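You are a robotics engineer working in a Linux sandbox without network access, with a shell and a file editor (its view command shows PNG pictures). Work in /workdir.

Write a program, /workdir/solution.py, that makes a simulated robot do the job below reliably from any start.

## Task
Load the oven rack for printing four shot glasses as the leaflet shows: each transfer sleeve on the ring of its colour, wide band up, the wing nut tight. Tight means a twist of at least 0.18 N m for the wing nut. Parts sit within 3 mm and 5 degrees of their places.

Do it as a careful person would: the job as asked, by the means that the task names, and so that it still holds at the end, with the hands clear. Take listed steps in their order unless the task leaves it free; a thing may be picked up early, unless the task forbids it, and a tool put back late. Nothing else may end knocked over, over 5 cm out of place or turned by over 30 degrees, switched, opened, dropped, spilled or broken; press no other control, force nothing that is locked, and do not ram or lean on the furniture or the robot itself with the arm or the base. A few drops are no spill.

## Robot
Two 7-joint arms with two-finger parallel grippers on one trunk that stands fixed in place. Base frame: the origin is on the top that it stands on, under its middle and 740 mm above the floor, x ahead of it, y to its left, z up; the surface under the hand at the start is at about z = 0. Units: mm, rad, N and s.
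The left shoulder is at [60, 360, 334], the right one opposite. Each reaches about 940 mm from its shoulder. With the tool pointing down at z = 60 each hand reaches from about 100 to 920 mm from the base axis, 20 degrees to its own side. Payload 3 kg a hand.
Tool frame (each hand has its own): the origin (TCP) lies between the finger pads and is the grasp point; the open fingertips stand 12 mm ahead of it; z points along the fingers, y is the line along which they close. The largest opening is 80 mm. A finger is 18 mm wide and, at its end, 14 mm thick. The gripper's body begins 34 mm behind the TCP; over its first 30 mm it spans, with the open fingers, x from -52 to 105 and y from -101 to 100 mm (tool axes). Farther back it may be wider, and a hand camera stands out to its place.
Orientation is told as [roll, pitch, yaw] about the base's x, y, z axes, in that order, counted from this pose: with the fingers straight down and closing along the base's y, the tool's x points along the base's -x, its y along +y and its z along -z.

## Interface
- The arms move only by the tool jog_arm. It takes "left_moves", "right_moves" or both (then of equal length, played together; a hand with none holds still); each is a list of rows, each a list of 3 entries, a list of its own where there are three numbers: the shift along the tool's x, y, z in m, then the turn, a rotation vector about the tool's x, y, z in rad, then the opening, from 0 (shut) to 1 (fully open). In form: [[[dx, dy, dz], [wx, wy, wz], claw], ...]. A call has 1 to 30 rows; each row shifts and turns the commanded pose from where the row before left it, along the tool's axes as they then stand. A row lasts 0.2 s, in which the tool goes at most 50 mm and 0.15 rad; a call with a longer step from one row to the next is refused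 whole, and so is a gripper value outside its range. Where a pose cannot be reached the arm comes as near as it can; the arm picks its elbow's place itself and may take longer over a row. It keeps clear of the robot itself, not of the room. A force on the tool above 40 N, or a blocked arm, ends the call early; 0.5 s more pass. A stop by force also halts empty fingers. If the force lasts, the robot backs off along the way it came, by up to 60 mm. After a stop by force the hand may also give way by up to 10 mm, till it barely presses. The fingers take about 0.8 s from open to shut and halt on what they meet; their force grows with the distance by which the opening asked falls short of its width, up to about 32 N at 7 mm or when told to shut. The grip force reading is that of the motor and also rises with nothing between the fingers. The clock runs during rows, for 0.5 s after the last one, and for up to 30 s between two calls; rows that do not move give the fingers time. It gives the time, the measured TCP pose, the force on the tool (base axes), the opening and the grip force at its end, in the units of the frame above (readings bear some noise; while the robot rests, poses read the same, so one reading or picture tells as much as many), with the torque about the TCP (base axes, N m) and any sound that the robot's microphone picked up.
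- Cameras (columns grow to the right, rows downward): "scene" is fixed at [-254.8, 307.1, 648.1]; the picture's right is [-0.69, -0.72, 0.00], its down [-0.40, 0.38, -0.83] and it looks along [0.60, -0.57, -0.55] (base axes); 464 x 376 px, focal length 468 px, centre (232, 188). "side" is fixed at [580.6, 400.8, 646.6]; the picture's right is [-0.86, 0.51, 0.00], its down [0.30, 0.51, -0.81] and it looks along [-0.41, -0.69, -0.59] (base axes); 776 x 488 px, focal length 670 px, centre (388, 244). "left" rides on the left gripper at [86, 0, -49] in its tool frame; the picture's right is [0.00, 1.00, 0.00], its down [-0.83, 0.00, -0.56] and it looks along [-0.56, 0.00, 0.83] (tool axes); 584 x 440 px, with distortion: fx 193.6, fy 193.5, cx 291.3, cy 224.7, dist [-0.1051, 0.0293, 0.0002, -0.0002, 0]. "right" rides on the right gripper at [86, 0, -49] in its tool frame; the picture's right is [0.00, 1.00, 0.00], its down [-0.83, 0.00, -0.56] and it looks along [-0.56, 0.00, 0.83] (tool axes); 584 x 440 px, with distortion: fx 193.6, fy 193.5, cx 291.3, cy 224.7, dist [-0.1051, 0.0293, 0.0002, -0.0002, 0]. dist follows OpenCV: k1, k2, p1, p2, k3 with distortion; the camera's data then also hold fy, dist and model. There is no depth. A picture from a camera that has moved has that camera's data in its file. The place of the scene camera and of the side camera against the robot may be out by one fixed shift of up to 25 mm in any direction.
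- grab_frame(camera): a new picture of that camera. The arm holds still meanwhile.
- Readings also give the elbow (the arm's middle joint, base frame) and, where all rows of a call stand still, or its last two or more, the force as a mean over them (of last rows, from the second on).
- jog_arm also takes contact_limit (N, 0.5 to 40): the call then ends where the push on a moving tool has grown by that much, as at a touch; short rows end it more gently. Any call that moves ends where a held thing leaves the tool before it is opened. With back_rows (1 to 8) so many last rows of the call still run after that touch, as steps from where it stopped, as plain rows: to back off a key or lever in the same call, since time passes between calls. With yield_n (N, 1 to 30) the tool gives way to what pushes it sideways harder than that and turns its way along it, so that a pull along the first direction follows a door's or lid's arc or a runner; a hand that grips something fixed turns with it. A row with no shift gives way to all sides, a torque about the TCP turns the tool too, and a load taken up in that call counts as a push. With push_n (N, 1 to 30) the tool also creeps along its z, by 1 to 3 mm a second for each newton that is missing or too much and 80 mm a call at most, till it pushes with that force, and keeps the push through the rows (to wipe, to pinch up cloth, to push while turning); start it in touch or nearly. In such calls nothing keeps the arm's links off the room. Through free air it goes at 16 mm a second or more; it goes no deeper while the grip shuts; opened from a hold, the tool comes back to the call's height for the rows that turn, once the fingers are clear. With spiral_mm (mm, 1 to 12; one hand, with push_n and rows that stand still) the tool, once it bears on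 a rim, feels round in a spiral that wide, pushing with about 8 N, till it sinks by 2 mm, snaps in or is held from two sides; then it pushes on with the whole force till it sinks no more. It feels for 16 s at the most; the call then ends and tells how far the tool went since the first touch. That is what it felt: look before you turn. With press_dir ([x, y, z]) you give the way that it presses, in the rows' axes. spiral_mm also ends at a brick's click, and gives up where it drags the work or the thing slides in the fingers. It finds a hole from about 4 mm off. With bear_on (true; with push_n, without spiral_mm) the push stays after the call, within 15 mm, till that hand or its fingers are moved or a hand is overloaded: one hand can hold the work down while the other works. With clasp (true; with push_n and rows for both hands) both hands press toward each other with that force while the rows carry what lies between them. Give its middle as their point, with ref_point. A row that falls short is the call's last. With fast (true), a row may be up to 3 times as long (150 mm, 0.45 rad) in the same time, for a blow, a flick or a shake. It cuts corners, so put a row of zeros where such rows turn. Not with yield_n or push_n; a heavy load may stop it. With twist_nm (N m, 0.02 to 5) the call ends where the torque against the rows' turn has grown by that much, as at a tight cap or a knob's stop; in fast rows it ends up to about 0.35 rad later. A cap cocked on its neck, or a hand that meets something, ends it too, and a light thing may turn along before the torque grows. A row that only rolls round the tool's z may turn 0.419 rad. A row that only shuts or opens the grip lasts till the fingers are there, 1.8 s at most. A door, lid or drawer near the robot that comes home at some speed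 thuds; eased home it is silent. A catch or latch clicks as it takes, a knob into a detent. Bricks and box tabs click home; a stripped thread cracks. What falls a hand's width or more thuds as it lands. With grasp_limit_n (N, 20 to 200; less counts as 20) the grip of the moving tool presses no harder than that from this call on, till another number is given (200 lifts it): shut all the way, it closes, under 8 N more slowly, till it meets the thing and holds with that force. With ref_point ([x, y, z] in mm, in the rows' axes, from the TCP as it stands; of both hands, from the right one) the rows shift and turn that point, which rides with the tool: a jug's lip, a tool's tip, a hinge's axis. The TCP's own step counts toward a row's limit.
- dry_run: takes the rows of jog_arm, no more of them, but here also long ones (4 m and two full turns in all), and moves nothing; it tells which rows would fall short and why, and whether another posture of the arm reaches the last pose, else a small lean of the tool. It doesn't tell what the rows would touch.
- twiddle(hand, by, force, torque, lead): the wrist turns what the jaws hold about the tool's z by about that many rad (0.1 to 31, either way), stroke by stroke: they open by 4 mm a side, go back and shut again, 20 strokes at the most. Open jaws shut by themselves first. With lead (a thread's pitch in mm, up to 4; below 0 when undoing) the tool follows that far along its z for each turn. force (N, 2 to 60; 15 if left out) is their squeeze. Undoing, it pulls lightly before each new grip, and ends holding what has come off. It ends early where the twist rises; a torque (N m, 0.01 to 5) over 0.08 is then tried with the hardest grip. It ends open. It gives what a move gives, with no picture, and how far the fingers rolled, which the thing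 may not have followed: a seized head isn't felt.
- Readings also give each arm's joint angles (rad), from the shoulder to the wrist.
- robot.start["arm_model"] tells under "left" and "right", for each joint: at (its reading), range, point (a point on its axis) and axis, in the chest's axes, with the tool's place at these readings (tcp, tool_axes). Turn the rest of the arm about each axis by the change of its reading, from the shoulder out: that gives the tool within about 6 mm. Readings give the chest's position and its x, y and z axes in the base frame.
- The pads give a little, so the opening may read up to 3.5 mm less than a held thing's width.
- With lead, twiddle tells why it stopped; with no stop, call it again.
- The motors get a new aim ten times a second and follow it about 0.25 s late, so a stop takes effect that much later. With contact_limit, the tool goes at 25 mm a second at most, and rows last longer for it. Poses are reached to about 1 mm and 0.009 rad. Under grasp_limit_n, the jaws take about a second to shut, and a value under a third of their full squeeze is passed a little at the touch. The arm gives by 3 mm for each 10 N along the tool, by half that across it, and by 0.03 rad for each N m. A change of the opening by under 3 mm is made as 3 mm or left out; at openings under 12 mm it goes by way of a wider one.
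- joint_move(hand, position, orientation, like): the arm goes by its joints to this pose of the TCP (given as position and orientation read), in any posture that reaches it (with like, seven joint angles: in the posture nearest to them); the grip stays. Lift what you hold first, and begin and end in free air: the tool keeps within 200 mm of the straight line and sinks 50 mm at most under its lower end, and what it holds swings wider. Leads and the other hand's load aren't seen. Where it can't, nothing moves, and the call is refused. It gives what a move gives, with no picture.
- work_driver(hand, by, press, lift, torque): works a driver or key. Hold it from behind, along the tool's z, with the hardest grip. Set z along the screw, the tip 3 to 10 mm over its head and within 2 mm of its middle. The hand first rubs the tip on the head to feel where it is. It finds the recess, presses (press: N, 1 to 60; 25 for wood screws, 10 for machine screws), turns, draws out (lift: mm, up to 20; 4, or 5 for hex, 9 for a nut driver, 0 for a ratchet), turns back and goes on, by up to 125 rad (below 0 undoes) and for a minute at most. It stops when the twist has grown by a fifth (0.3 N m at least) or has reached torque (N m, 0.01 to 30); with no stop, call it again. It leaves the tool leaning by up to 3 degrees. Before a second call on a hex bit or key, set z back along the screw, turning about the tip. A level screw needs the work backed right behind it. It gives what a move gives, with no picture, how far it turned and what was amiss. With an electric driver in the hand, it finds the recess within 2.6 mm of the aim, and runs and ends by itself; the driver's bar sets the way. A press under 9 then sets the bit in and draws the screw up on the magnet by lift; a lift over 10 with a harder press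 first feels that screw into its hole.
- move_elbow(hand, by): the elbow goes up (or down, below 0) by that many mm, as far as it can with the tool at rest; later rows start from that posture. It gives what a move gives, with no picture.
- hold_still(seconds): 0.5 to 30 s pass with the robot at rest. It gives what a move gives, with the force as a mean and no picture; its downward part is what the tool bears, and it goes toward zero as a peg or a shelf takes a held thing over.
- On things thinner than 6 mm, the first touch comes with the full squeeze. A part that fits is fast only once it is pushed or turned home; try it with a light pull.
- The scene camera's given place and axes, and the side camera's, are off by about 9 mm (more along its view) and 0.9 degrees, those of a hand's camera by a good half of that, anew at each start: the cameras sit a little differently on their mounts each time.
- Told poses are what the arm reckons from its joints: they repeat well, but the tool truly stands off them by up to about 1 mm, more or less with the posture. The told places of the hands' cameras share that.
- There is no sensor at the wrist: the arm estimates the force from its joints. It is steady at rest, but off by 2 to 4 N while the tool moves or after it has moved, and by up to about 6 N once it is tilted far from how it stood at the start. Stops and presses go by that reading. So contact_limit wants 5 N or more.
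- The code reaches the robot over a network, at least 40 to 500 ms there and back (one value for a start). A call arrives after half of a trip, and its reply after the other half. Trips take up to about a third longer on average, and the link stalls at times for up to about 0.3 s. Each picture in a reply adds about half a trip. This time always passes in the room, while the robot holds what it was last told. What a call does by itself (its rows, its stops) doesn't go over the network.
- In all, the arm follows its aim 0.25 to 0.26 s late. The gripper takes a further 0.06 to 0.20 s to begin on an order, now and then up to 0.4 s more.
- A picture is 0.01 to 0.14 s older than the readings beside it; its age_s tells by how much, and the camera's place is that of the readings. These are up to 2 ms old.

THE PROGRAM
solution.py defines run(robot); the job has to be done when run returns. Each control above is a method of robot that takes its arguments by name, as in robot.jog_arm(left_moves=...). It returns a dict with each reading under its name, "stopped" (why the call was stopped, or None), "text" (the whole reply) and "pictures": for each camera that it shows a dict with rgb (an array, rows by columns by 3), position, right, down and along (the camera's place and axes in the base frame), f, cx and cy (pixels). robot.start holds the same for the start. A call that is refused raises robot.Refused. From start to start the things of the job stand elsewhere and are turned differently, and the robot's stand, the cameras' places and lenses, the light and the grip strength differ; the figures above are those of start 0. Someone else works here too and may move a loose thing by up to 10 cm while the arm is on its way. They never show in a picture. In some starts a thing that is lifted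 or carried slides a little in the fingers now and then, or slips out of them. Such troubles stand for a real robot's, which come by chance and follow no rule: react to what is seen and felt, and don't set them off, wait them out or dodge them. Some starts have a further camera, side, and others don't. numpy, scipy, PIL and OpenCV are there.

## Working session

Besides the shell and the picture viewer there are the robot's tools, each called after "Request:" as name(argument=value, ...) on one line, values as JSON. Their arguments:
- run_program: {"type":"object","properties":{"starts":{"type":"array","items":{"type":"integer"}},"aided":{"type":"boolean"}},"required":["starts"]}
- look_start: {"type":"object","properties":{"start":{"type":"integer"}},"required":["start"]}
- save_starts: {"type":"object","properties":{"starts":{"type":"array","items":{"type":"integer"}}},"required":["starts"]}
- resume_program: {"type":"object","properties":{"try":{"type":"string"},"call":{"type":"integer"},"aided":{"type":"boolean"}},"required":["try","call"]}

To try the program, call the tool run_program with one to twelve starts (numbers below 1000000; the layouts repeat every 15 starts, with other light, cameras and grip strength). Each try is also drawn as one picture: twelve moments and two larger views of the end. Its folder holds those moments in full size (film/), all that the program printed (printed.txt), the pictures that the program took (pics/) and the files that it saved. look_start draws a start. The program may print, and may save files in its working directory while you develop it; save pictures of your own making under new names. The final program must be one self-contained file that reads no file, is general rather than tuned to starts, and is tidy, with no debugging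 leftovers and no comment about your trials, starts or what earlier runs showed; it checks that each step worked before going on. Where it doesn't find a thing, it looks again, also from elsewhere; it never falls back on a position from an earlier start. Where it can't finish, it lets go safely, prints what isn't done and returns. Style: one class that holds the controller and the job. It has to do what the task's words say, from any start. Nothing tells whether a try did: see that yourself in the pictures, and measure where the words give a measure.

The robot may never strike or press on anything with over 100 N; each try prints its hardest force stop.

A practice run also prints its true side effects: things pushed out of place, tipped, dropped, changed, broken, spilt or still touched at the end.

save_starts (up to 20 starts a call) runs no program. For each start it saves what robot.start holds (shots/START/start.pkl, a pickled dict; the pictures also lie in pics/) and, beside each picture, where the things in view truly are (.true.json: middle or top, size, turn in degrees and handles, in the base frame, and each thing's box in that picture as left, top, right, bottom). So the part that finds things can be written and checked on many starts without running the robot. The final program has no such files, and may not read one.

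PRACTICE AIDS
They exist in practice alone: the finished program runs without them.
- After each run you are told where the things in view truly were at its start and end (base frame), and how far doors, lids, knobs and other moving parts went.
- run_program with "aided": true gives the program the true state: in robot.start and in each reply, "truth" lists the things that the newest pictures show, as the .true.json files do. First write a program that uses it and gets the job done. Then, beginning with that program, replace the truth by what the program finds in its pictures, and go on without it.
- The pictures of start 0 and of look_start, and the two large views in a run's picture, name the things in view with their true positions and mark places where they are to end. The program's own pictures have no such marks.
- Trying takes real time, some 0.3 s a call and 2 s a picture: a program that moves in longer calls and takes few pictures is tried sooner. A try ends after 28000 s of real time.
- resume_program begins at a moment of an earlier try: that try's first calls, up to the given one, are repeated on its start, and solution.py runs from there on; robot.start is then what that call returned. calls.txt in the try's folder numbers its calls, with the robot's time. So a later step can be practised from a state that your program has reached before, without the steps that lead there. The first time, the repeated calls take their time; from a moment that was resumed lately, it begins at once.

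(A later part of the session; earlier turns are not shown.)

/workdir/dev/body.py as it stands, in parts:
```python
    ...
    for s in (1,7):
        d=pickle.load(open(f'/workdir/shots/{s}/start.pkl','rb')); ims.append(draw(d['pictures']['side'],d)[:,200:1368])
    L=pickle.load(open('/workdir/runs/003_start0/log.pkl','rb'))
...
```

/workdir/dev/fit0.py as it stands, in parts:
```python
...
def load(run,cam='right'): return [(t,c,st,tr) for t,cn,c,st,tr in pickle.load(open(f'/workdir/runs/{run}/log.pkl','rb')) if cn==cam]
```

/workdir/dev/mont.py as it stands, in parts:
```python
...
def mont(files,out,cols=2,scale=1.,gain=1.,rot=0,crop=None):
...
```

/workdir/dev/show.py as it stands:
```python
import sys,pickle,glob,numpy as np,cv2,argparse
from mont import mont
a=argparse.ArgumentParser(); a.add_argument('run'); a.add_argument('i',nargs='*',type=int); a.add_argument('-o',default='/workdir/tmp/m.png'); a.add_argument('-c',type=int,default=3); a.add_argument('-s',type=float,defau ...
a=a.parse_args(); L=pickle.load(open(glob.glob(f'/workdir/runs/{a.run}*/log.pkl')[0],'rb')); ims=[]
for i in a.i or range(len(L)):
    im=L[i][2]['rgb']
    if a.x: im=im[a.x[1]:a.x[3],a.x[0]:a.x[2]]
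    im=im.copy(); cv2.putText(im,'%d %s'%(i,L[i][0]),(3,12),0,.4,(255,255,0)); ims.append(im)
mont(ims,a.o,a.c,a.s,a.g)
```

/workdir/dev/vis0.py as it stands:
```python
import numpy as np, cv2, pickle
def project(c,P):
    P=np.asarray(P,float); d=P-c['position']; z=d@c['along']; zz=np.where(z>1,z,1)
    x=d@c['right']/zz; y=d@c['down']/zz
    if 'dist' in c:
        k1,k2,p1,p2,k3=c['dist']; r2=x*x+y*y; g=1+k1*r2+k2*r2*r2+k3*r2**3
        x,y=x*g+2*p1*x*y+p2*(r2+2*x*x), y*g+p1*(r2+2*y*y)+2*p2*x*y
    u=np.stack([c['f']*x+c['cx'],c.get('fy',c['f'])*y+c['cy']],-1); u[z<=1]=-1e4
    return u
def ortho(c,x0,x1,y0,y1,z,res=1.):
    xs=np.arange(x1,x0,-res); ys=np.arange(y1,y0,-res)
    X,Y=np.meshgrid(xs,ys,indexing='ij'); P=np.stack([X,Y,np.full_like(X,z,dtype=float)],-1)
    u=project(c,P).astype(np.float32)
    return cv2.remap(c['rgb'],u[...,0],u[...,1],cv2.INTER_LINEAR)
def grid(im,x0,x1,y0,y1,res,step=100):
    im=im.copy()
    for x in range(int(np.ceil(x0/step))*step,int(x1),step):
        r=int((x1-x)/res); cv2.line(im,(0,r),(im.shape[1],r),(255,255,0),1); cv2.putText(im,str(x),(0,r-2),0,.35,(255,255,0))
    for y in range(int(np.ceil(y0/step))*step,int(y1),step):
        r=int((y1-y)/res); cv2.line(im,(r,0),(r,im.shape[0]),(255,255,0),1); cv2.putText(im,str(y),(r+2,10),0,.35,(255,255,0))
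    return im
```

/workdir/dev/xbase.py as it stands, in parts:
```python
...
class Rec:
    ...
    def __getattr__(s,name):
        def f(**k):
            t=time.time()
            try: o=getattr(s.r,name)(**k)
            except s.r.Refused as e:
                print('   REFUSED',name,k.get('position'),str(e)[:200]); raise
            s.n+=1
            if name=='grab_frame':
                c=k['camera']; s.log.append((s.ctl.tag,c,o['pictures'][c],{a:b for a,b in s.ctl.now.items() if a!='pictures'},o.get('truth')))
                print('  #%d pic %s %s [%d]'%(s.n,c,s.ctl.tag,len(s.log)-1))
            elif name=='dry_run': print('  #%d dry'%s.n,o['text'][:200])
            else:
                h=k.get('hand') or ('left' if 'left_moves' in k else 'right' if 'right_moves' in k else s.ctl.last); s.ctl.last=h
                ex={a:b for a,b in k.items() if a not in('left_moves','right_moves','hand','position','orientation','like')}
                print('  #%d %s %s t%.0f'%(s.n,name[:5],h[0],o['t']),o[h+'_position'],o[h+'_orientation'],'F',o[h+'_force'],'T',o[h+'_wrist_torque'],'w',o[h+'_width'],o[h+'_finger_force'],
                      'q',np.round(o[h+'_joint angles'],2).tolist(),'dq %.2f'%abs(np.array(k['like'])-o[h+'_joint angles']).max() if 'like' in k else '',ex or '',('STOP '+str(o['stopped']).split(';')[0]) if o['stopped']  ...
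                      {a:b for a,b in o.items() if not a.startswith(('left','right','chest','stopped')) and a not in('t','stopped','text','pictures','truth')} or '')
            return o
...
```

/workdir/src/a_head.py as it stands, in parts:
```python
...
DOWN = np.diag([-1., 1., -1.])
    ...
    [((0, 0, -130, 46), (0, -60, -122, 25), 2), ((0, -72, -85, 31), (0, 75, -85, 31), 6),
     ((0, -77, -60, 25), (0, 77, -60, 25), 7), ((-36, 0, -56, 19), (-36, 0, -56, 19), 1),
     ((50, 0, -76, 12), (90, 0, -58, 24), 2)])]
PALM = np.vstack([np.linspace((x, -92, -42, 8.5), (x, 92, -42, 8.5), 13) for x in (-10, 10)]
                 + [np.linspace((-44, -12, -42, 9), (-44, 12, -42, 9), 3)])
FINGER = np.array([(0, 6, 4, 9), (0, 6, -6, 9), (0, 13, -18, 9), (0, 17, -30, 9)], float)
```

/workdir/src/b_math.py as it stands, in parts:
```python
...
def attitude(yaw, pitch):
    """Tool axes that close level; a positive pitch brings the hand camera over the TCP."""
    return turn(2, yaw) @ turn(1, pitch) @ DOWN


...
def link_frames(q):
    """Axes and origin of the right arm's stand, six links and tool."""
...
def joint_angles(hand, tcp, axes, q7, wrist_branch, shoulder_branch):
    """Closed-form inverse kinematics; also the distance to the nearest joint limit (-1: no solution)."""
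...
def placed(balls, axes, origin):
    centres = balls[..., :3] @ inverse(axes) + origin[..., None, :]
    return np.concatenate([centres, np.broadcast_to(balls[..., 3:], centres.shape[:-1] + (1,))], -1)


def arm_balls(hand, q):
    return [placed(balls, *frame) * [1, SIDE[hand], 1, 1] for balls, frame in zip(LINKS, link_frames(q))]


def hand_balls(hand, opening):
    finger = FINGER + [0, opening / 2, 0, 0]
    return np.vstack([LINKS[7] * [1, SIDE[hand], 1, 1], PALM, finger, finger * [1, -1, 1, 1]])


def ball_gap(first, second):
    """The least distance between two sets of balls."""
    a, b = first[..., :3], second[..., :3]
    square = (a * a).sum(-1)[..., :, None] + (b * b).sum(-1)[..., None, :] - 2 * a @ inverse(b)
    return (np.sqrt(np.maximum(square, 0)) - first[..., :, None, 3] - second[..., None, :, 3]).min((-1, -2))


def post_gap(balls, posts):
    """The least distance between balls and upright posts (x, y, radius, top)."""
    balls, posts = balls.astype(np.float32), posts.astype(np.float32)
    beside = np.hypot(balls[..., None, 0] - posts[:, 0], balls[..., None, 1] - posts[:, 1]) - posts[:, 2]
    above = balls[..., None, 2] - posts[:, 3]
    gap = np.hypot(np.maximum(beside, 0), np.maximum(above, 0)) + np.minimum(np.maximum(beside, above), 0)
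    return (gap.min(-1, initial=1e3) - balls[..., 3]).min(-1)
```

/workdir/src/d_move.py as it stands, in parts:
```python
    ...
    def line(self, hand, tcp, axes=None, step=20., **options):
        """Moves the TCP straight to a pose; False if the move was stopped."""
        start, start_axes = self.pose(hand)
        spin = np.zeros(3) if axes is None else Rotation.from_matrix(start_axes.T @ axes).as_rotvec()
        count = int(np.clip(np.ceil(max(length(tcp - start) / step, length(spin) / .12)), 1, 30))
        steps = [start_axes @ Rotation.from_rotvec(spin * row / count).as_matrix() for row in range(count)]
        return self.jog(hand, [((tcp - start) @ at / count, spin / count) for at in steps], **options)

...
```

```bash
cd /workdir; sed -i "s/'chest','stopped'/'chest','stop'/" dev/xbase.py; sed -e "s/{'stops so far.*//" runs/007_start0/printed.txt | cut -c1-250 | sed -n 8,82p; python dev/show.py 007 0 1 2 -s 2.4 -x 170 60 420 340
```

```text
  #8 jog_a r t17 [400.1, -129.2, 259.8] [0.003, -0.805, 1.564] F [1.7, 0.0, 0.6] T [-0.29, 0.31, 0.17] w 79.9 0.0 q [0.55, -0.37, -0.14, 2.77, 1.15, 0.75, -2.04]    
  #9 pic left hand [2]
  #10 joint l t20 [300.9, 360.0, 563.4] [0.0, 0.454, 0.002] F [2.3, 0.5, -0.5] T [0.05, 0.18, 0.0] w 79.9 0.1 q [0.0, -0.6, -0.0, 2.0, 0.0, 2.2, 0.0] dq 0.01   
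[(np.float64(0.43), np.float64(29.999999999999996)), (np.float64(0.65), np.float64(37.5)), (np.float64(0.67), np.float64(37.5)), (np.float64(0.68), np.float64(37.5))]
  #11 jog_a r t22 [400.0, -129.2, 259.8] [0.005, -0.803, 1.564] F [1.7, 0.1, 0.7] T [-0.31, 0.3, 0.17] w 30.2 0.1 q [0.55, -0.37, -0.14, 2.76, 1.14, 0.75, -2.04]    
  #12 joint r t25 [234.2, -286.0, 149.9] [0.004, 0.695, 0.658] F [0.0, 1.8, 0.3] T [-0.11, 0.09, 0.02] w 30.2 0.0 q [0.1, -0.3, 0.43, 2.91, 0.01, 1.19, -0.19] dq 0.04   
  #13 pic right rack [3]
  #14 jog_a r t27 [233.4, -285.5, 99.7] [0.002, 0.703, 0.658] F [0.2, 1.3, -0.7] T [-0.11, 0.03, 0.09] w 30.2 0.0 q [0.06, -0.09, 0.44, 2.91, -0.08, 1.0, -0.1]    
  #15 jog_a r t28 [233.1, -285.9, 100.2] [0.0, 0.705, 0.656] F [2.9, 4.0, 0.1] T [-0.08, -0.18, 0.29] w 7.4 31.8 q [0.06, -0.09, 0.44, 2.91, -0.08, 1.01, -0.1]   STOP stopped in row 1 (right hand): the force on the tool passed its limit at 40 N (the 
  #16 pic right rack [4]
  #17 jog_a r t29 [232.1, -287.0, 110.1] [0.01, 0.705, 0.663] F [-0.2, 2.9, -11.9] T [-0.15, -0.1, 0.25] w 7.4 32.2 q [0.07, -0.13, 0.44, 2.92, -0.05, 1.04, -0.13]    
  #18 jog_a r t31 [267.0, -297.9, 108.0] [0.002, 0.698, 0.656] F [-0.4, 2.6, -13.8] T [-0.27, -0.01, 0.03] w 7.4 32.3 q [0.02, -0.06, 0.4, 2.84, -0.16, 1.04, -0.12]    
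  #19 pic right rack [5]
  #20 jog_a r t32 [265.9, -297.3, 100.8] [-0.005, 0.7, 0.653] F [0.1, 1.3, -11.6] T [-0.15, 0.12, 0.07] w 7.4 31.6 q [0.01, -0.03, 0.4, 2.84, -0.18, 1.02, -0.1]    
  #21 jog_a r t33 [265.9, -298.1, 100.3] [-0.012, 0.693, 0.644] F [0.6, 1.5, 0.4] T [-0.05, 0.09, 0.11] w 30.4 0.0 q [0.01, -0.04, 0.4, 2.85, -0.18, 1.01, -0.09]    
  #22 jog_a r t34 [266.2, -298.0, 149.8] [-0.002, 0.696, 0.653] F [0.7, 2.4, -1.7] T [-0.39, 0.31, 0.12] w 30.4 0.0 q [0.04, -0.22, 0.39, 2.84, -0.09, 1.18, -0.19]    
  #23 pic right rack [6]
     TRUTH {'name': 'oven rack', 'centre': [269.0, -296.0, 59.0], 'size': [170.0, 170.0, 118.0], 'yaw': -90.0, 'tilt': 0, 'foot_top_z': [0.0, 118.0]}
  #24 pic right rack [7]
pitch 30 pick 1.43 60 place -1.00 -180
pitch 35 pick 1.44 68 place 0.17 -45
pitch 40 pick 1.45 60 place 0.52 -45
pitch 45 pick 1.11 112 place 0.50 -60
pitch 50 pick 0.88 112 place 0.57 -68
pitch 55 pick 0.69 112 place 0.24 -68
  #25 jog_a r t37 [266.2, -297.9, 149.8] [0.005, 0.7, 0.658] F [0.6, 3.2, -2.2] T [-0.41, 0.35, 0.18] w 54.4 0.1 q [0.04, -0.22, 0.39, 2.84, -0.08, 1.19, -0.2]    
  #26 joint r t38 [292.6, -346.5, 145.2] [-0.105, 0.972, 0.483] F [0.6, 2.0, 0.4] T [-0.22, 0.19, 0.14] w 54.4 0.1 q [0.18, 0.06, 0.1, 2.64, -0.28, 1.4, -0.07] dq 0.15   
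  #27 joint r t40 [370.9, -392.0, 119.6] [-0.003, 0.7, 1.045] F [-1.4, 0.9, -1.1] T [-0.04, -0.15, 0.23] w 54.4 0.1 q [0.51, 0.02, -0.36, 2.7, -0.64, 1.0, -0.39] dq 0.17   
  #28 pic right pink10 [8]
  #29 jog_a r t41 [370.8, -391.9, 92.5] [0.005, 0.698, 1.049] F [-1.2, -0.1, -0.4] T [0.01, -0.03, 0.03] w 54.4 0.1 q [0.5, 0.12, -0.36, 2.69, -0.64, 0.92, -0.37]    
  #30 jog_a r t42 [371.6, -391.8, 73.7] [0.005, 0.698, 1.051] F [-0.1, 1.3, -0.7] T [-0.14, 0.0, 0.05] w 54.4 0.1 q [0.49, 0.19, -0.36, 2.68, -0.64, 0.86, -0.36]  {'contact_limit': 6}  
  #31 jog_a r t43 [371.6, -391.8, 73.7] [-0.007, 0.7, 1.042] F [-0.3, 1.3, 0.4] T [-0.09, -0.08, 0.1] w 37.3 32.3 q [0.5, 0.19, -0.36, 2.68, -0.65, 0.86, -0.34]    
  #32 jog_a r t44 [371.1, -392.2, 120.8] [0.005, 0.693, 1.053] F [-0.7, 1.8, -1.8] T [-0.23, -0.02, 0.06] w 37.3 31.7 q [0.5, 0.02, -0.35, 2.7, -0.63, 1.0, -0.4]    
  #33 pic right pink10 [9]
  #34 joint r t47 [443.4, -407.7, 279.9] [-0.569, 0.855, 0.546] F [-0.1, 1.1, -1.7] T [-0.21, 0.21, 0.05] w 37.3 32.2 q [0.52, -0.1, -0.27, 2.42, -0.79, 1.54, -0.2] dq 0.13   
   REFUSED joint_move [263.29220627456226, -445.8780839466114, 181.54627150757193] it found no way there; nothing moved
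  #35 joint r t49 [258.1, -440.1, 155.6] [-0.031, 1.344, 0.237] F [0.4, 2.7, -2.2] T [-0.37, 0.27, 0.05] w 37.3 32.1 q [1.02, 0.49, -1.0, 2.54, -0.08, 1.6, -0.44] dq 0.04   
  #36 joint r t51 [263.7, -445.9, 181.6] [-0.223, 0.801, -0.537] F [-0.2, 2.4, -1.6] T [-0.27, 0.02, 0.2] w 37.3 31.8 q [1.44, 1.0, -1.66, 2.67, 0.57, 1.66, -0.6] dq 0.03   
  #37 joint r t52 [225.2, -339.9, 127.2] [0.0, 0.698, -0.785] F [1.7, 2.3, -0.9] T [-0.47, 0.15, 0.18] w 37.3 32.2 q [1.74, 1.45, -1.6, 2.94, 1.22, 2.09, -0.48] dq 0.07   
  #38 pic right pink10 [10]
  #39 jog_a r t53 [225.0, -339.6, 116.9] [-0.001, 0.7, -0.786] F [1.6, 1.6, -1.0] T [-0.41, 0.17, 0.17] w 37.3 31.9 q [1.73, 1.44, -1.56, 2.94, 1.25, 2.08, -0.48]    
  #40 jog_a r t56 [225.5, -339.7, 81.9] [-0.002, 0.701, -0.786] F [0.5, 1.9, 0.1] T [-0.39, 0.31, 0.11] w 37.3 31.9 q [1.7, 1.42, -1.42, 2.92, 1.38, 2.03, -0.48]  {'contact_limit': 6} STOP stopped in row 8 (right hand): the force on the tool changed 
  #41 pic right pink10 [11]
  #42 jog_a r t57 [225.5, -339.7, 81.8] [-0.002, 0.701, -0.786] F [0.7, 1.7, -0.3] T [-0.43, 0.3, 0.12] w 54.2 0.1 q [1.7, 1.42, -1.42, 2.92, 1.38, 2.03, -0.48]    
  #43 pic right pink10 [12]
  #44 jog_a r t58 [225.9, -340.1, 135.2] [-0.002, 0.693, -0.787] F [0.7, 1.9, -0.2] T [-0.32, 0.07, 0.22] w 54.2 0.0 q [1.74, 1.45, -1.64, 2.94, 1.18, 2.1, -0.47]    
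  #45 pic right pink10 [13]
     TRUTH {'name': 'white shot glass', 'centre': [179.0, -428.0, 40.0], 'size': [38.0, 38.0, 80.0], 'yaw': -70.0, 'tilt': 0, 'foot_top_z': [0.0, 80.0]}
     TRUTH {'name': 'white shot glass', 'centre': [292.0, -414.0, 40.0], 'size': [38.0, 38.0, 80.0], 'yaw': -76.0, 'tilt': 0, 'foot_top_z': [0.0, 80.0]}
     TRUTH {'name': 'white shot glass', 'centre': [446.0, -367.0, 40.0], 'size': [38.0, 38.0, 80.0], 'yaw': -96.0, 'tilt': 0, 'foot_top_z': [0.0, 80.0]}
     TRUTH {'name': 'white shot glass', 'centre': [226.0, -340.0, 48.0], 'size': [38.0, 38.0, 80.0], 'yaw': 174.0, 'tilt': 0, 'foot_top_z': [8.0, 88.0]}
pitch 30 pick 1.46 -22 place 0.81 53
pitch 35 pick 1.45 -38 place 1.18 53
pitch 40 pick 1.43 -128 place 1.45 53
pitch 45 pick 1.42 98 place 1.45 53
pitch 50 pick 1.41 98 place 1.45 53
pitch 55 pick 1.41 98 place 1.45 53
  #46 jog_a r t61 [225.8, -339.9, 135.1] [-0.002, 0.698, -0.787] F [0.6, 2.0, 0.1] T [-0.34, 0.06, 0.21] w 54.2 0.1 q [1.74, 1.45, -1.63, 2.94, 1.18, 2.1, -0.47]    
  #47 joint r t62 [410.8, -411.8, 188.9] [-0.51, 0.186, -0.564] F [0.1, 1.9, -1.0] T [-0.22, 0.08, 0.04] w 54.2 0.1 q [1.63, 1.55, -1.65, 2.48, 0.95, 1.61, -0.36] dq 0.07   
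  #48 joint r t64 [445.6, -366.9, 120.0] [0.003, 0.698, -2.224] F [0.3, -0.2, 0.1] T [-0.18, 0.35, 0.18] w 54.2 0.1 q [1.49, 1.01, -1.55, 2.81, 1.95, 1.49, 0.79] dq 0.05   
  #49 pic right orange7 [14]
  #50 jog_a r t66 [446.1, -366.8, 91.5] [-0.005, 0.698, -2.225] F [0.0, -0.2, 1.3] T [-0.12, 0.27, 0.15] w 54.2 0.1 q [1.41, 1.0, -1.44, 2.78, 2.01, 1.48, 0.73]    
  #51 jog_a r t67 [445.9, -367.6, 74.3] [0.007, 0.698, -2.226] F [-0.1, -2.0, 0.6] T [-0.09, 0.2, 0.26] w 54.2 0.1 q [1.37, 1.01, -1.36, 2.77, 2.07, 1.47, 0.71]  {'contact_limit': 6}  
  #52 jog_a r t68 [445.9, -367.6, 74.3] [0.005, 0.698, -2.225] F [-0.1, -2.1, 0.4] T [-0.03, 0.17, 0.29] w 37.4 32.3 q [1.37, 1.01, -1.36, 2.77, 2.07, 1.47, 0.71]    
  #53 jog_a r t70 [446.6, -367.0, 120.4] [-0.005, 0.698, -2.226] F [0.4, 0.0, -0.3] T [-0.13, 0.32, 0.1] w 37.4 32.3 q [1.48, 1.01, -1.55, 2.8, 1.94, 1.5, 0.79]    
  #54 pic right orange7 [15]
  #55 joint r t72 [235.9, -212.2, 160.3] [0.524, 0.564, 0.377] F [1.5, 2.7, -1.8] T [-0.35, 0.14, 0.22] w 37.4 31.9 q [2.22, 0.98, -1.79, 2.83, 1.08, 1.82, -0.78] dq 0.03   
   REFUSED joint_move [225.30000000000004, -252.3, 126.99999999999991] it found no way there; nothing moved
  #56 joint r t74 [220.9, -230.6, 135.6] [0.252, 0.586, 0.658] F [2.0, 2.0, -0.9] T [-0.25, 0.23, 0.18] w 37.4 31.7 q [2.41, 1.13, -1.66, 2.82, 0.99, 1.71, -0.92] dq 0.05   
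   REFUSED joint_move [225.30000000000004, -252.3, 126.99999999999991] it found no way there; nothing moved
   REFUSED joint_move [220.6982730569536, -241.16234116338117, 129.27353501177504] it found no way there; nothing moved
   REFUSED joint_move [225.30000000000004, -252.3, 126.99999999999991] it found no way there; nothing moved
   REFUSED joint_move [220.6982730569536, -241.16234116338117, 129.27353501177504] it found no way there; nothing moved
  #57 joint r t75 [219.7, -235.8, 132.2] [0.194, 0.606, 0.735] F [0.6, 1.8, -1.4] T [-0.17, 0.15, 0.16] w 37.4 31.9 q [2.45, 1.15, -1.63, 2.82, 0.96, 1.67, -0.95] dq 0.04   
   REFUSED joint_move [220.6982730569536, -241.16234116338117, 129.27353501177504] it found no way there; nothing moved
```

View /workdir/tmp/m.png

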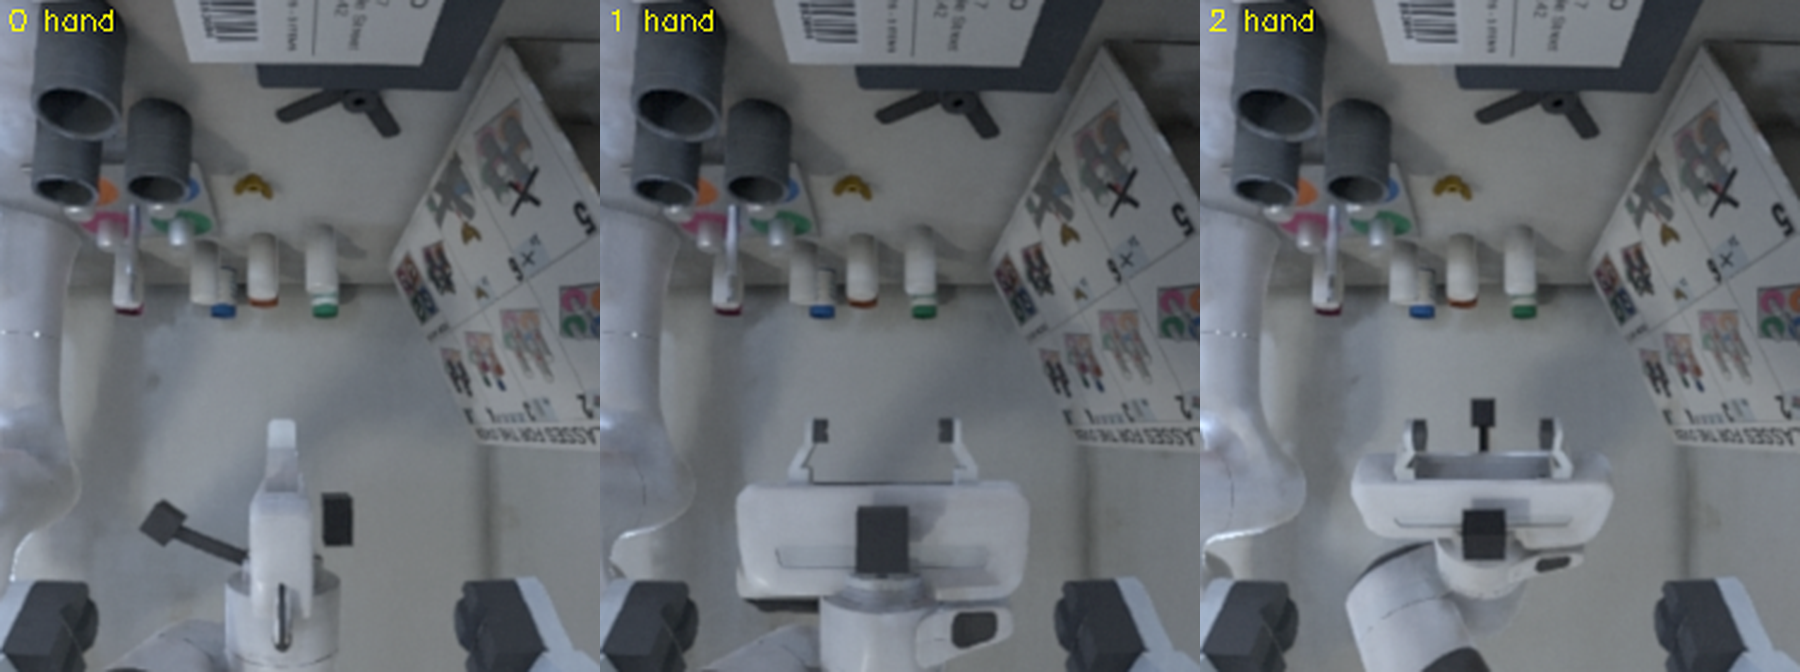

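```bash
cd /workdir/dev; cat > t1.py <<'E'
import pickle,numpy as np,cv2
from vis0 import project
from mont import mont
from scipy.spatial.transform import Rotation as Rot
L=pickle.load(open('/workdir/runs/007_start0/log.pkl','rb')); D=np.diag([-1,1,-1.])
ims=[]
for k in (0,1):
    _,_,c,st,_=L[k]; p=np.array(st['right_position']); R=Rot.from_euler('xyz',st['right_orientation']).as_matrix()@D
    a,b=np.meshgrid(np.arange(-120,120,.25),np.arange(-160,30,.25))
    Q=np.stack([a,0*a,b],-1) if k==0 else np.stack([0*a-40,a,b],-1)
    u=project(c,Q@R.T+p).astype(np.float32); im=cv2.remap(c['rgb'],u[...,0],u[...,1],cv2.INTER_CUBIC)
    im=(255*(im/255.)**.6).astype('uint8')
    for v in range(-120,120,20): cv2.line(im,((v+120)*4,0),((v+120)*4,760),(255,255,0),1); cv2.putText(im,str(v),((v+120)*4+2,12),0,.4,(255,0,0))
    for v in range(-160,30,20): cv2.line(im,(0,(v+160)*4),(960,(v+160)*4),(255,255,0),1); cv2.putText(im,str(v),(2,(v+160)*4-2),0,.4,(255,0,0))
    ims.append(im)
mont(ims,'/workdir/tmp/m.png',2,.9)
E
python t1.py
```

```text
(no output)
```

View /workdir/tmp/m.png

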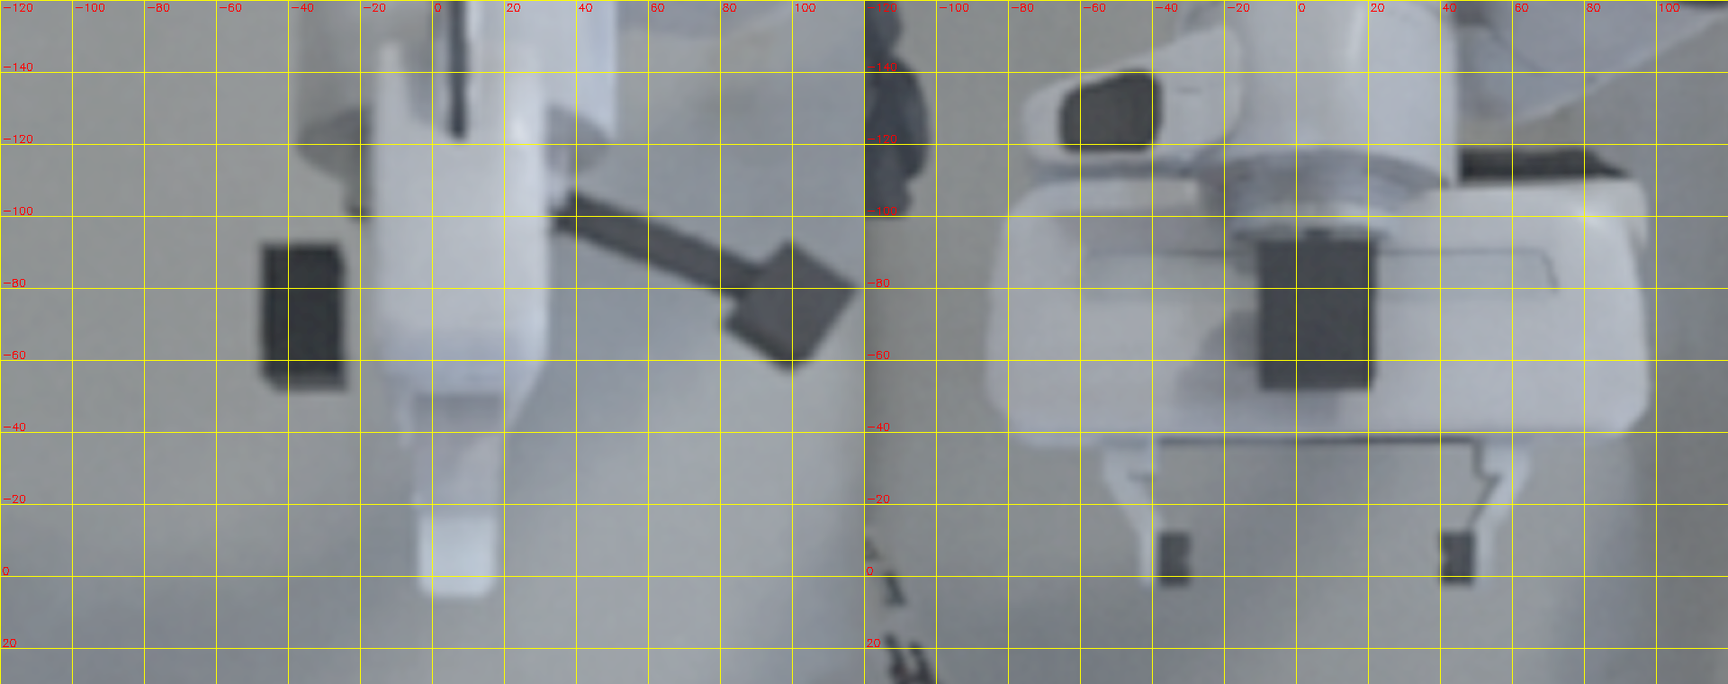

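```bash
cd /workdir; ls runs/007_start0/film; python - <<'E'
from PIL import Image
im=Image.open('runs/007_start0/film.png'); print(im.size)
E
cd dev; python - <<'E'
exec(open('/workdir/src/a_head.py').read()+open('/workdir/src/b_math.py').read())
np.set_printoptions(precision=0,suppress=True,linewidth=200)
for q in ([2.45,1.15,-1.63,2.82,0.96,1.67,-0.95],[1.74,1.45,-1.6,2.94,1.22,2.09,-0.48]):
    q=np.array(q); print([f[1] for f in link_frames(q)[4:]])
    B=arm_balls('right',q); print({(i,j):round(float(ball_gap(B[i],B[j]))) for i in range(4) for j in range(5,8)})
E
```

```text
00_0s.png
01_8s.png
02_15s.png
03_27s.png
04_32s.png
05_38s.png
06_43s.png
07_49s.png
08_56s.png
09_68s.png
10_74s.png
11_75s.png
(1280, 1000)
[array([-108., -114.,  468.]), array([ 261., -160.,  340.]), array([ 261., -160.,  340.]), array([ 221., -238.,  133.])]
{(0, 5): 275, (0, 6): 243, (0, 7): 115, (1, 5): 128, (1, 6): 104, (1, 7): 55, (2, 5): 95, (2, 6): 206, (2, 7): 167, (3, 5): 63, (3, 6): 276, (3, 7): 286}
[array([ 89., -37., 374.]), array([ 304., -363.,  336.]), array([ 304., -363.,  336.]), array([ 225., -340.,  126.])]
{(0, 5): 245, (0, 6): 190, (0, 7): 77, (1, 5): 104, (1, 6): 67, (1, 7): 43, (2, 5): 80, (2, 6): 179, (2, 7): 130, (3, 5): 60, (3, 6): 262, (3, 7): 213}
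```

View /workdir/runs/007_start0/film.png

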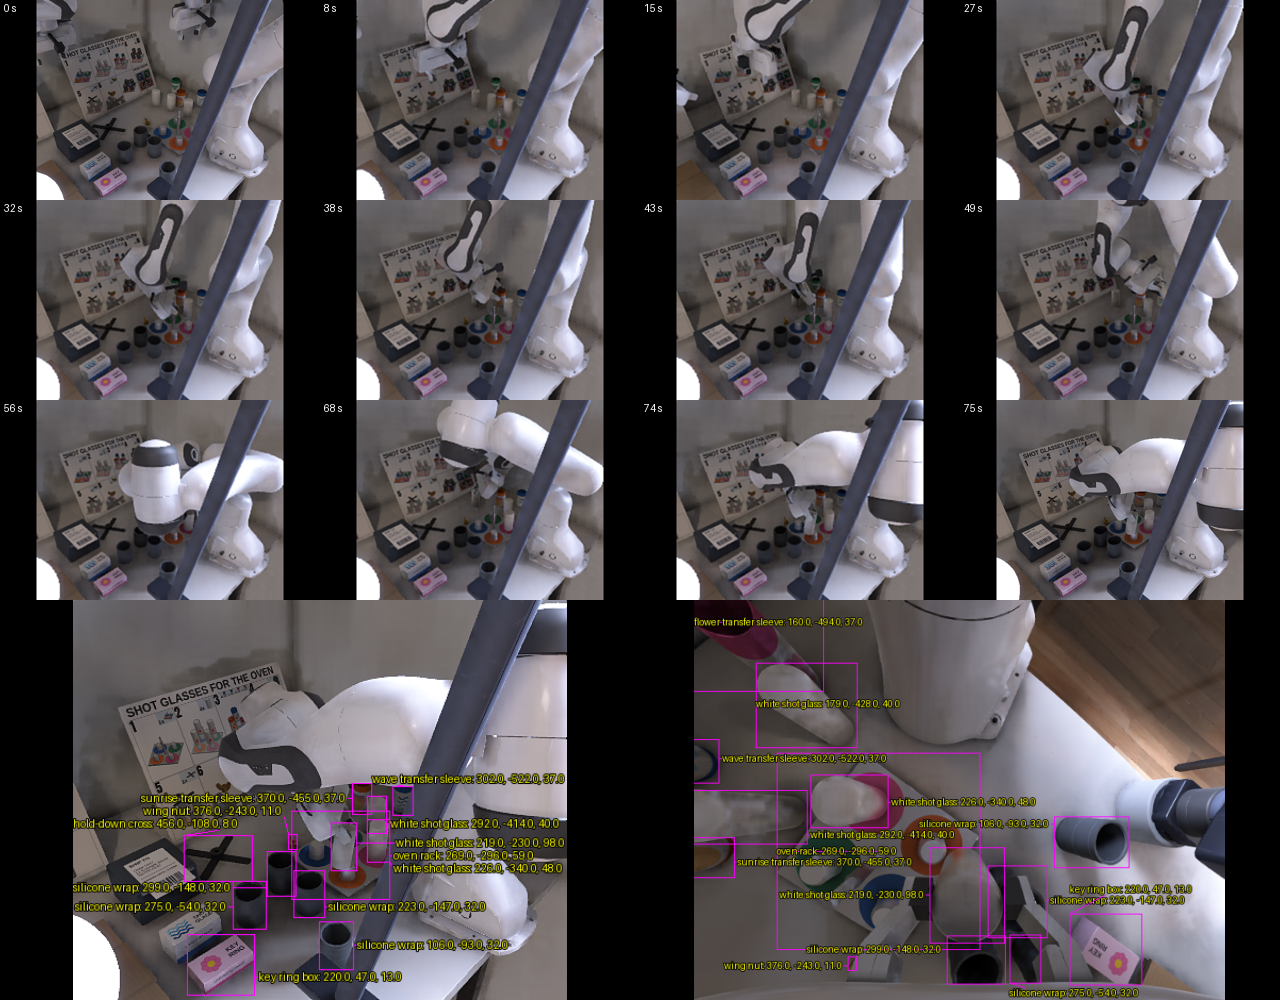

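```bash
cd /workdir; python - <<'E'
import sys; sys.path.insert(0,'dev')
import pickle,numpy as np,cv2
from mont import mont
ims=[]
for s in (1,7):
    d=pickle.load(open(f'shots/{s}/start.pkl','rb'))
    for c in ('scene','side'):
        im=d['pictures'][c]['rgb'].copy()
        for x in range(0,im.shape[1],50): cv2.line(im,(x,0),(x,im.shape[0]),(255,255,0),1); cv2.putText(im,str(x),(x+2,10),0,.35,(255,0,0))
        for y in range(0,im.shape[0],50): cv2.line(im,(0,y),(im.shape[1],y),(255,255,0),1); cv2.putText(im,str(y),(2,y-2),0,.35,(255,0,0))
        ims.append(im)
mont(ims,'tmp/m.png',2,1.1,1.3)
E
```

```text
(no output)
```

View /workdir/tmp/m.png

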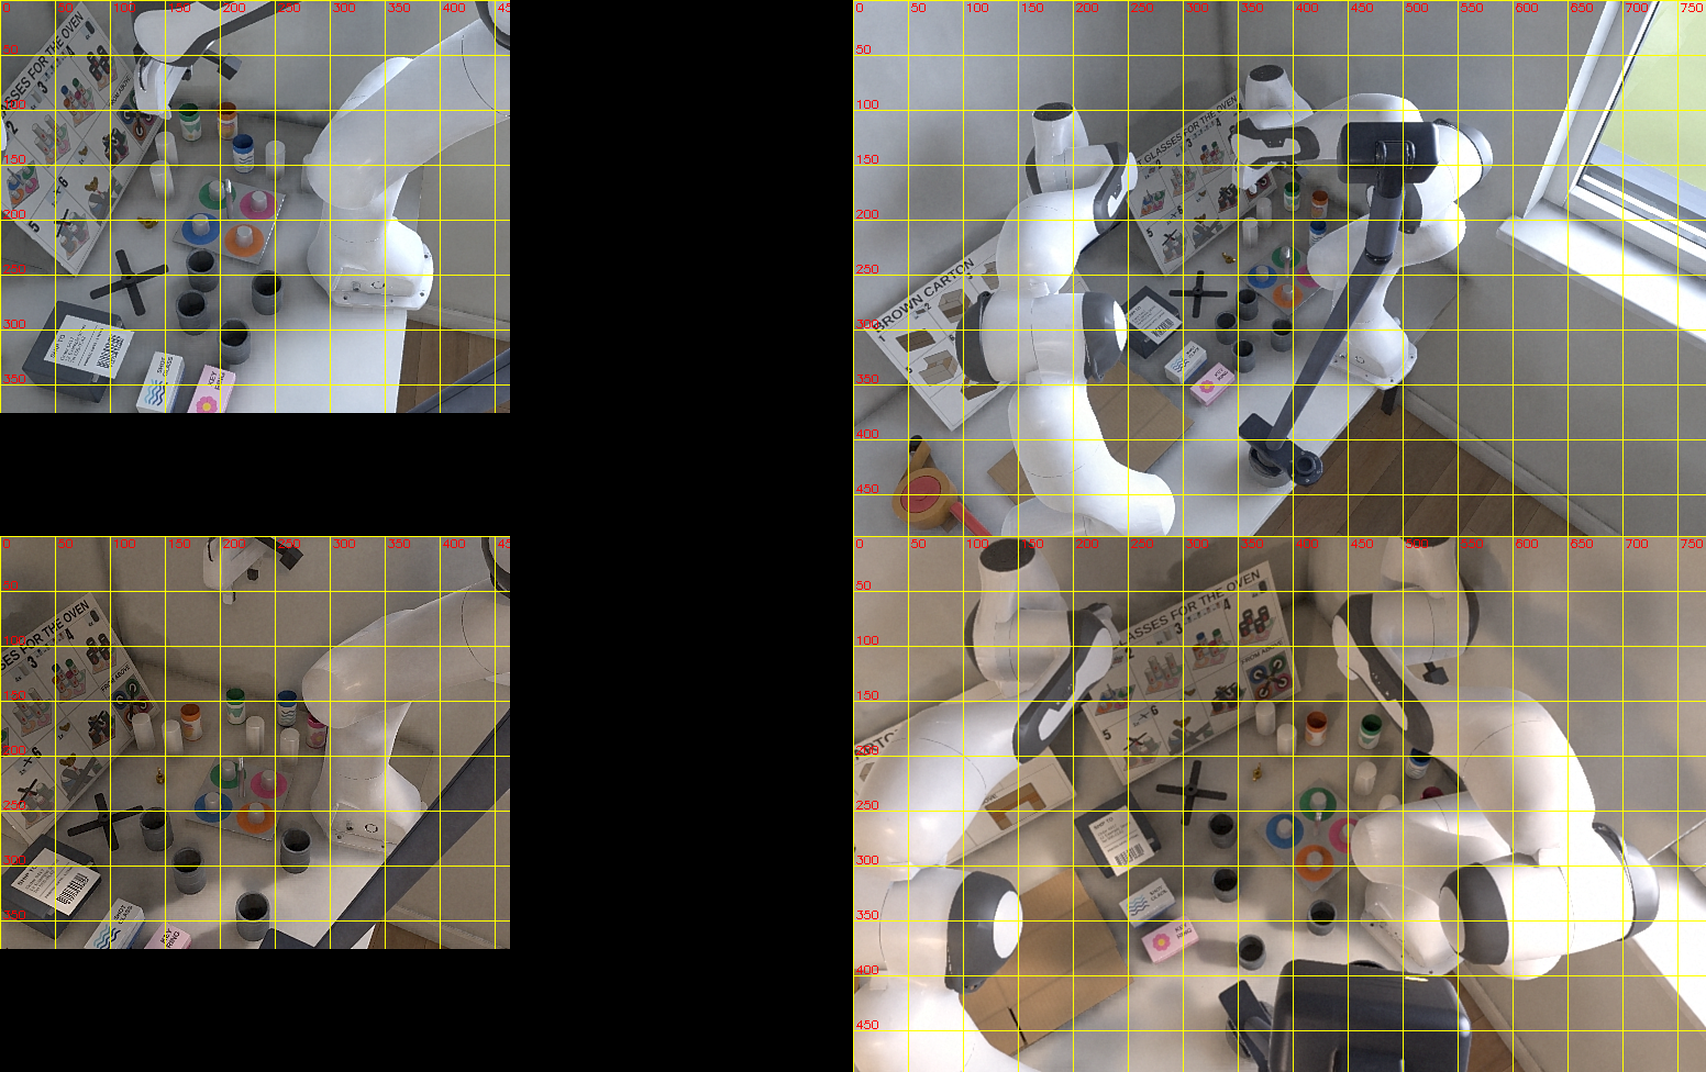

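```bash
cd /workdir; python - <<'E'
import pickle,numpy as np
np.set_printoptions(precision=0,suppress=True)
def hit(c,u,v,y=0):
    d=np.array(c['along'])+np.array(c['right'])*(u-c['cx'])/c['f']+np.array(c['down'])*(v-c['cy'])/c['f']; p=np.array(c['position']); return p+d*(y-p[1])/d[1]
c=pickle.load(open('shots/1/start.pkl','rb'))['pictures']['side']; print(c['position'],c['f'])
for u in ((378,428),(385,402),(430,320),(476,238),(487,165),(487,135),(442,135),(532,135),(410,425),(360,385)): print(u,hit(c,*u))
c=pickle.load(open('shots/0/start.pkl','rb'))['pictures']['side']
for u in ((605,360),(622,300),(685,150),(750,0),(665,272),(570,312),(738,0),(760,0)): print(u,hit(c,*u))
E
```

```text
[-403.  475. 1427.] 670.4
(378, 428) [ 20.  -0. -43.]
(385, 402) [ -1.   0. 121.]
(430, 320) [-95.   0. 536.]
(476, 238) [-151.    0.  783.]
(487, 165) [-150.    0.  908.]
(487, 135) [-145.   -0.  949.]
(442, 135) [-88.   0. 916.]
(532, 135) [-195.    0.  977.]
(410, 425) [-69.   0. 104.]
(360, 385) [ 69.   0. 110.]
(605, 360) [ -1.   0. -17.]
(622, 300) [-2.  0. 89.]
(685, 150) [-42.   0. 292.]
(750, 0) [-76.   0. 449.]
(665, 272) [-76.   0. 105.]
(570, 312) [ 90.   0. 112.]
(738, 0) [-56.   0. 452.]
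(760, 0) [-93.   0. 447.]
```

```bash
cd /workdir; python - <<'E'
s=open('src/a_head.py').read()
s=s.replace("""((-36, 0, -56, 19), (-36, 0, -56, 19), 1),
     ((50, 0, -76, 12), (90, 0, -58, 24), 2)])]
PALM = np.vstack([np.linspace((x, -92, -42, 8.5), (x, 92, -42, 8.5), 13) for x in (-10, 10)]
                 + [np.linspace((-44, -12, -42, 9), (-44, 12, -42, 9), 3)])
FINGER = np.array([(0, 6, 4, 9), (0, 6, -6, 9), (0, 13, -18, 9), (0, 17, -30, 9)], float)
""","""((-37, 0, -62, 19), (-30, 0, -75, 24), 2),
     ((50, 0, -80, 10), (88, 0, -60, 20), 2)])]
PALM = np.vstack([np.linspace((x, -92, -42, 8.5), (x, 92, -42, 8.5), 13) for x in (-10, 10)]
                 + [np.linspace((-47, -12, -48, 6), (-47, 12, -48, 6), 3)])
FINGER = np.array([(-4, 7, 6, 7), (4, 7, 6, 7), (0, 8, -5, 9), (0, 14, -17, 10), (0, 17, -29, 10)], float)
MAST = np.vstack([np.linspace((0, 0, 20, 55), (-150, 0, 790, 32), 18), [(55, 0, 105, 40), (-145, 0, 920, 90)]])
PADS = np.array([0., 0., 5.])
""")
s=s.replace("(0, 0, 20, 55), (-150, 0, 790, 32), 18), [(55, 0, 105, 40),","(0, 0, 90, 28), (-150, 0, 790, 28), 18), [(0, 0, 30, 60), (55, 0, 105, 40),")
open('src/a_head.py','w').write(s)
exec(s+open('src/b_math.py').read())
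for q in ([2.41,1.13,-1.66,2.82,0.99,1.71,-0.92],[2.45,1.15,-1.63,2.82,0.96,1.67,-0.95],[2.49,1.17,-1.60,2.82,0.96,1.67,-0.95]): print(ball_gap(np.concatenate(arm_balls('right',np.array(q))[2:]),MAST))
E
```

```text
14.713162191424615
25.874660322453977
20.058592510299903
```

```bash
cd /workdir/dev; python - <<'E'
exec(open('/workdir/src/a_head.py').read()+open('/workdir/src/b_math.py').read())
np.set_printoptions(precision=1,suppress=True,linewidth=200)
def rep(p,rpy,q):
    R=Rotation.from_euler('xyz',rpy).as_matrix()@DOWN; p=np.array(p,float)
    H=placed(hand_balls('right',37.5),R,p); A=np.concatenate(arm_balls('right',np.array(q))[2:7])
    R0=attitude(0,.698); g=placed(np.array([[*(R0.T@[0,0,6-z]),19] for z in (15,40,62)]),R,p)
    for n,po in dict(rod=[269,-296,5,118],peg=[225.3,-252.3,15,38],wrap=[223,-147,26,64],wrap2=[299,-148,26,64],glass=[226,-340,19,88]).items():
        print(n,'hand %.0f glass %.0f |'%(post_gap(H,np.array([po])),post_gap(g,np.array([po]))),end=' ')
    print('mast',ball_gap(A,MAST).round())
rep([220.9,-230.6,135.6],[.252,.586,.658],[2.41,1.13,-1.66,2.82,0.99,1.71,-0.92])
rep([219.7,-235.8,132.2],[.194,.606,.735],[2.45,1.15,-1.63,2.82,0.96,1.67,-0.95])
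rep([225.3,-252.3,127],[0,.698,.916],[2.45,1.15,-1.63,2.82,0.96,1.67,-0.95])
rep([225.2,-339.9,127.2],[0,.698,-.785],[1.74,1.45,-1.6,2.94,1.22,2.09,-0.48])
br=[g.ravel() for g in np.meshgrid(np.arange(-1.3,-.7,.1),[1,-1],[1,-1])]
q,sl=joint_angles('right',np.array([225.3,-252.3,127]),attitude(.916,.698),*br)
np.set_printoptions(precision=2)
for a,s in zip(q,sl):
    if s>0 and a[1]>0: print(a,s.round(2),ball_gap(np.concatenate(arm_balls('right',a)[2:7]),MAST).round())
E
```

```text
rod hand 26 glass 59 | peg hand 78 glass 28 | wrap hand 72 glass 29 | wrap2 hand 83 glass 62 | glass hand 70 glass 80 | mast 15.0
rod hand 29 glass 55 | peg hand 76 glass 22 | wrap hand 72 glass 36 | wrap2 hand 80 glass 68 | glass hand 65 glass 73 | mast 26.0
rod hand 24 glass 38 | peg hand 76 glass 14 | wrap hand 70 glass 61 | wrap2 hand 72 glass 83 | glass hand 55 glass 50 | mast 26.0
rod hand 24 glass 38 | peg hand 92 glass 61 | wrap hand 150 glass 148 | wrap2 hand 145 glass 161 | glass hand 26 glass -36 | mast 49.0
[ 2.59  1.6  -1.47  2.78  1.03  1.86 -1.2 ] 0.12 -15.0
[ 2.58  1.38 -1.5   2.8   0.95  1.69 -1.1 ] 0.24 -6.0
[ 2.58  1.18 -1.53  2.82  0.85  1.54 -1.  ] 0.22 12.0
[ 2.58  1.   -1.57  2.84  0.75  1.42 -0.9 ] 0.2 38.0
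[ 2.59  0.85 -1.62  2.85  0.65  1.32 -0.8 ] 0.18 66.0
[ 2.61  0.71 -1.68  2.87  0.54  1.24 -0.7 ] 0.17 78.0
```

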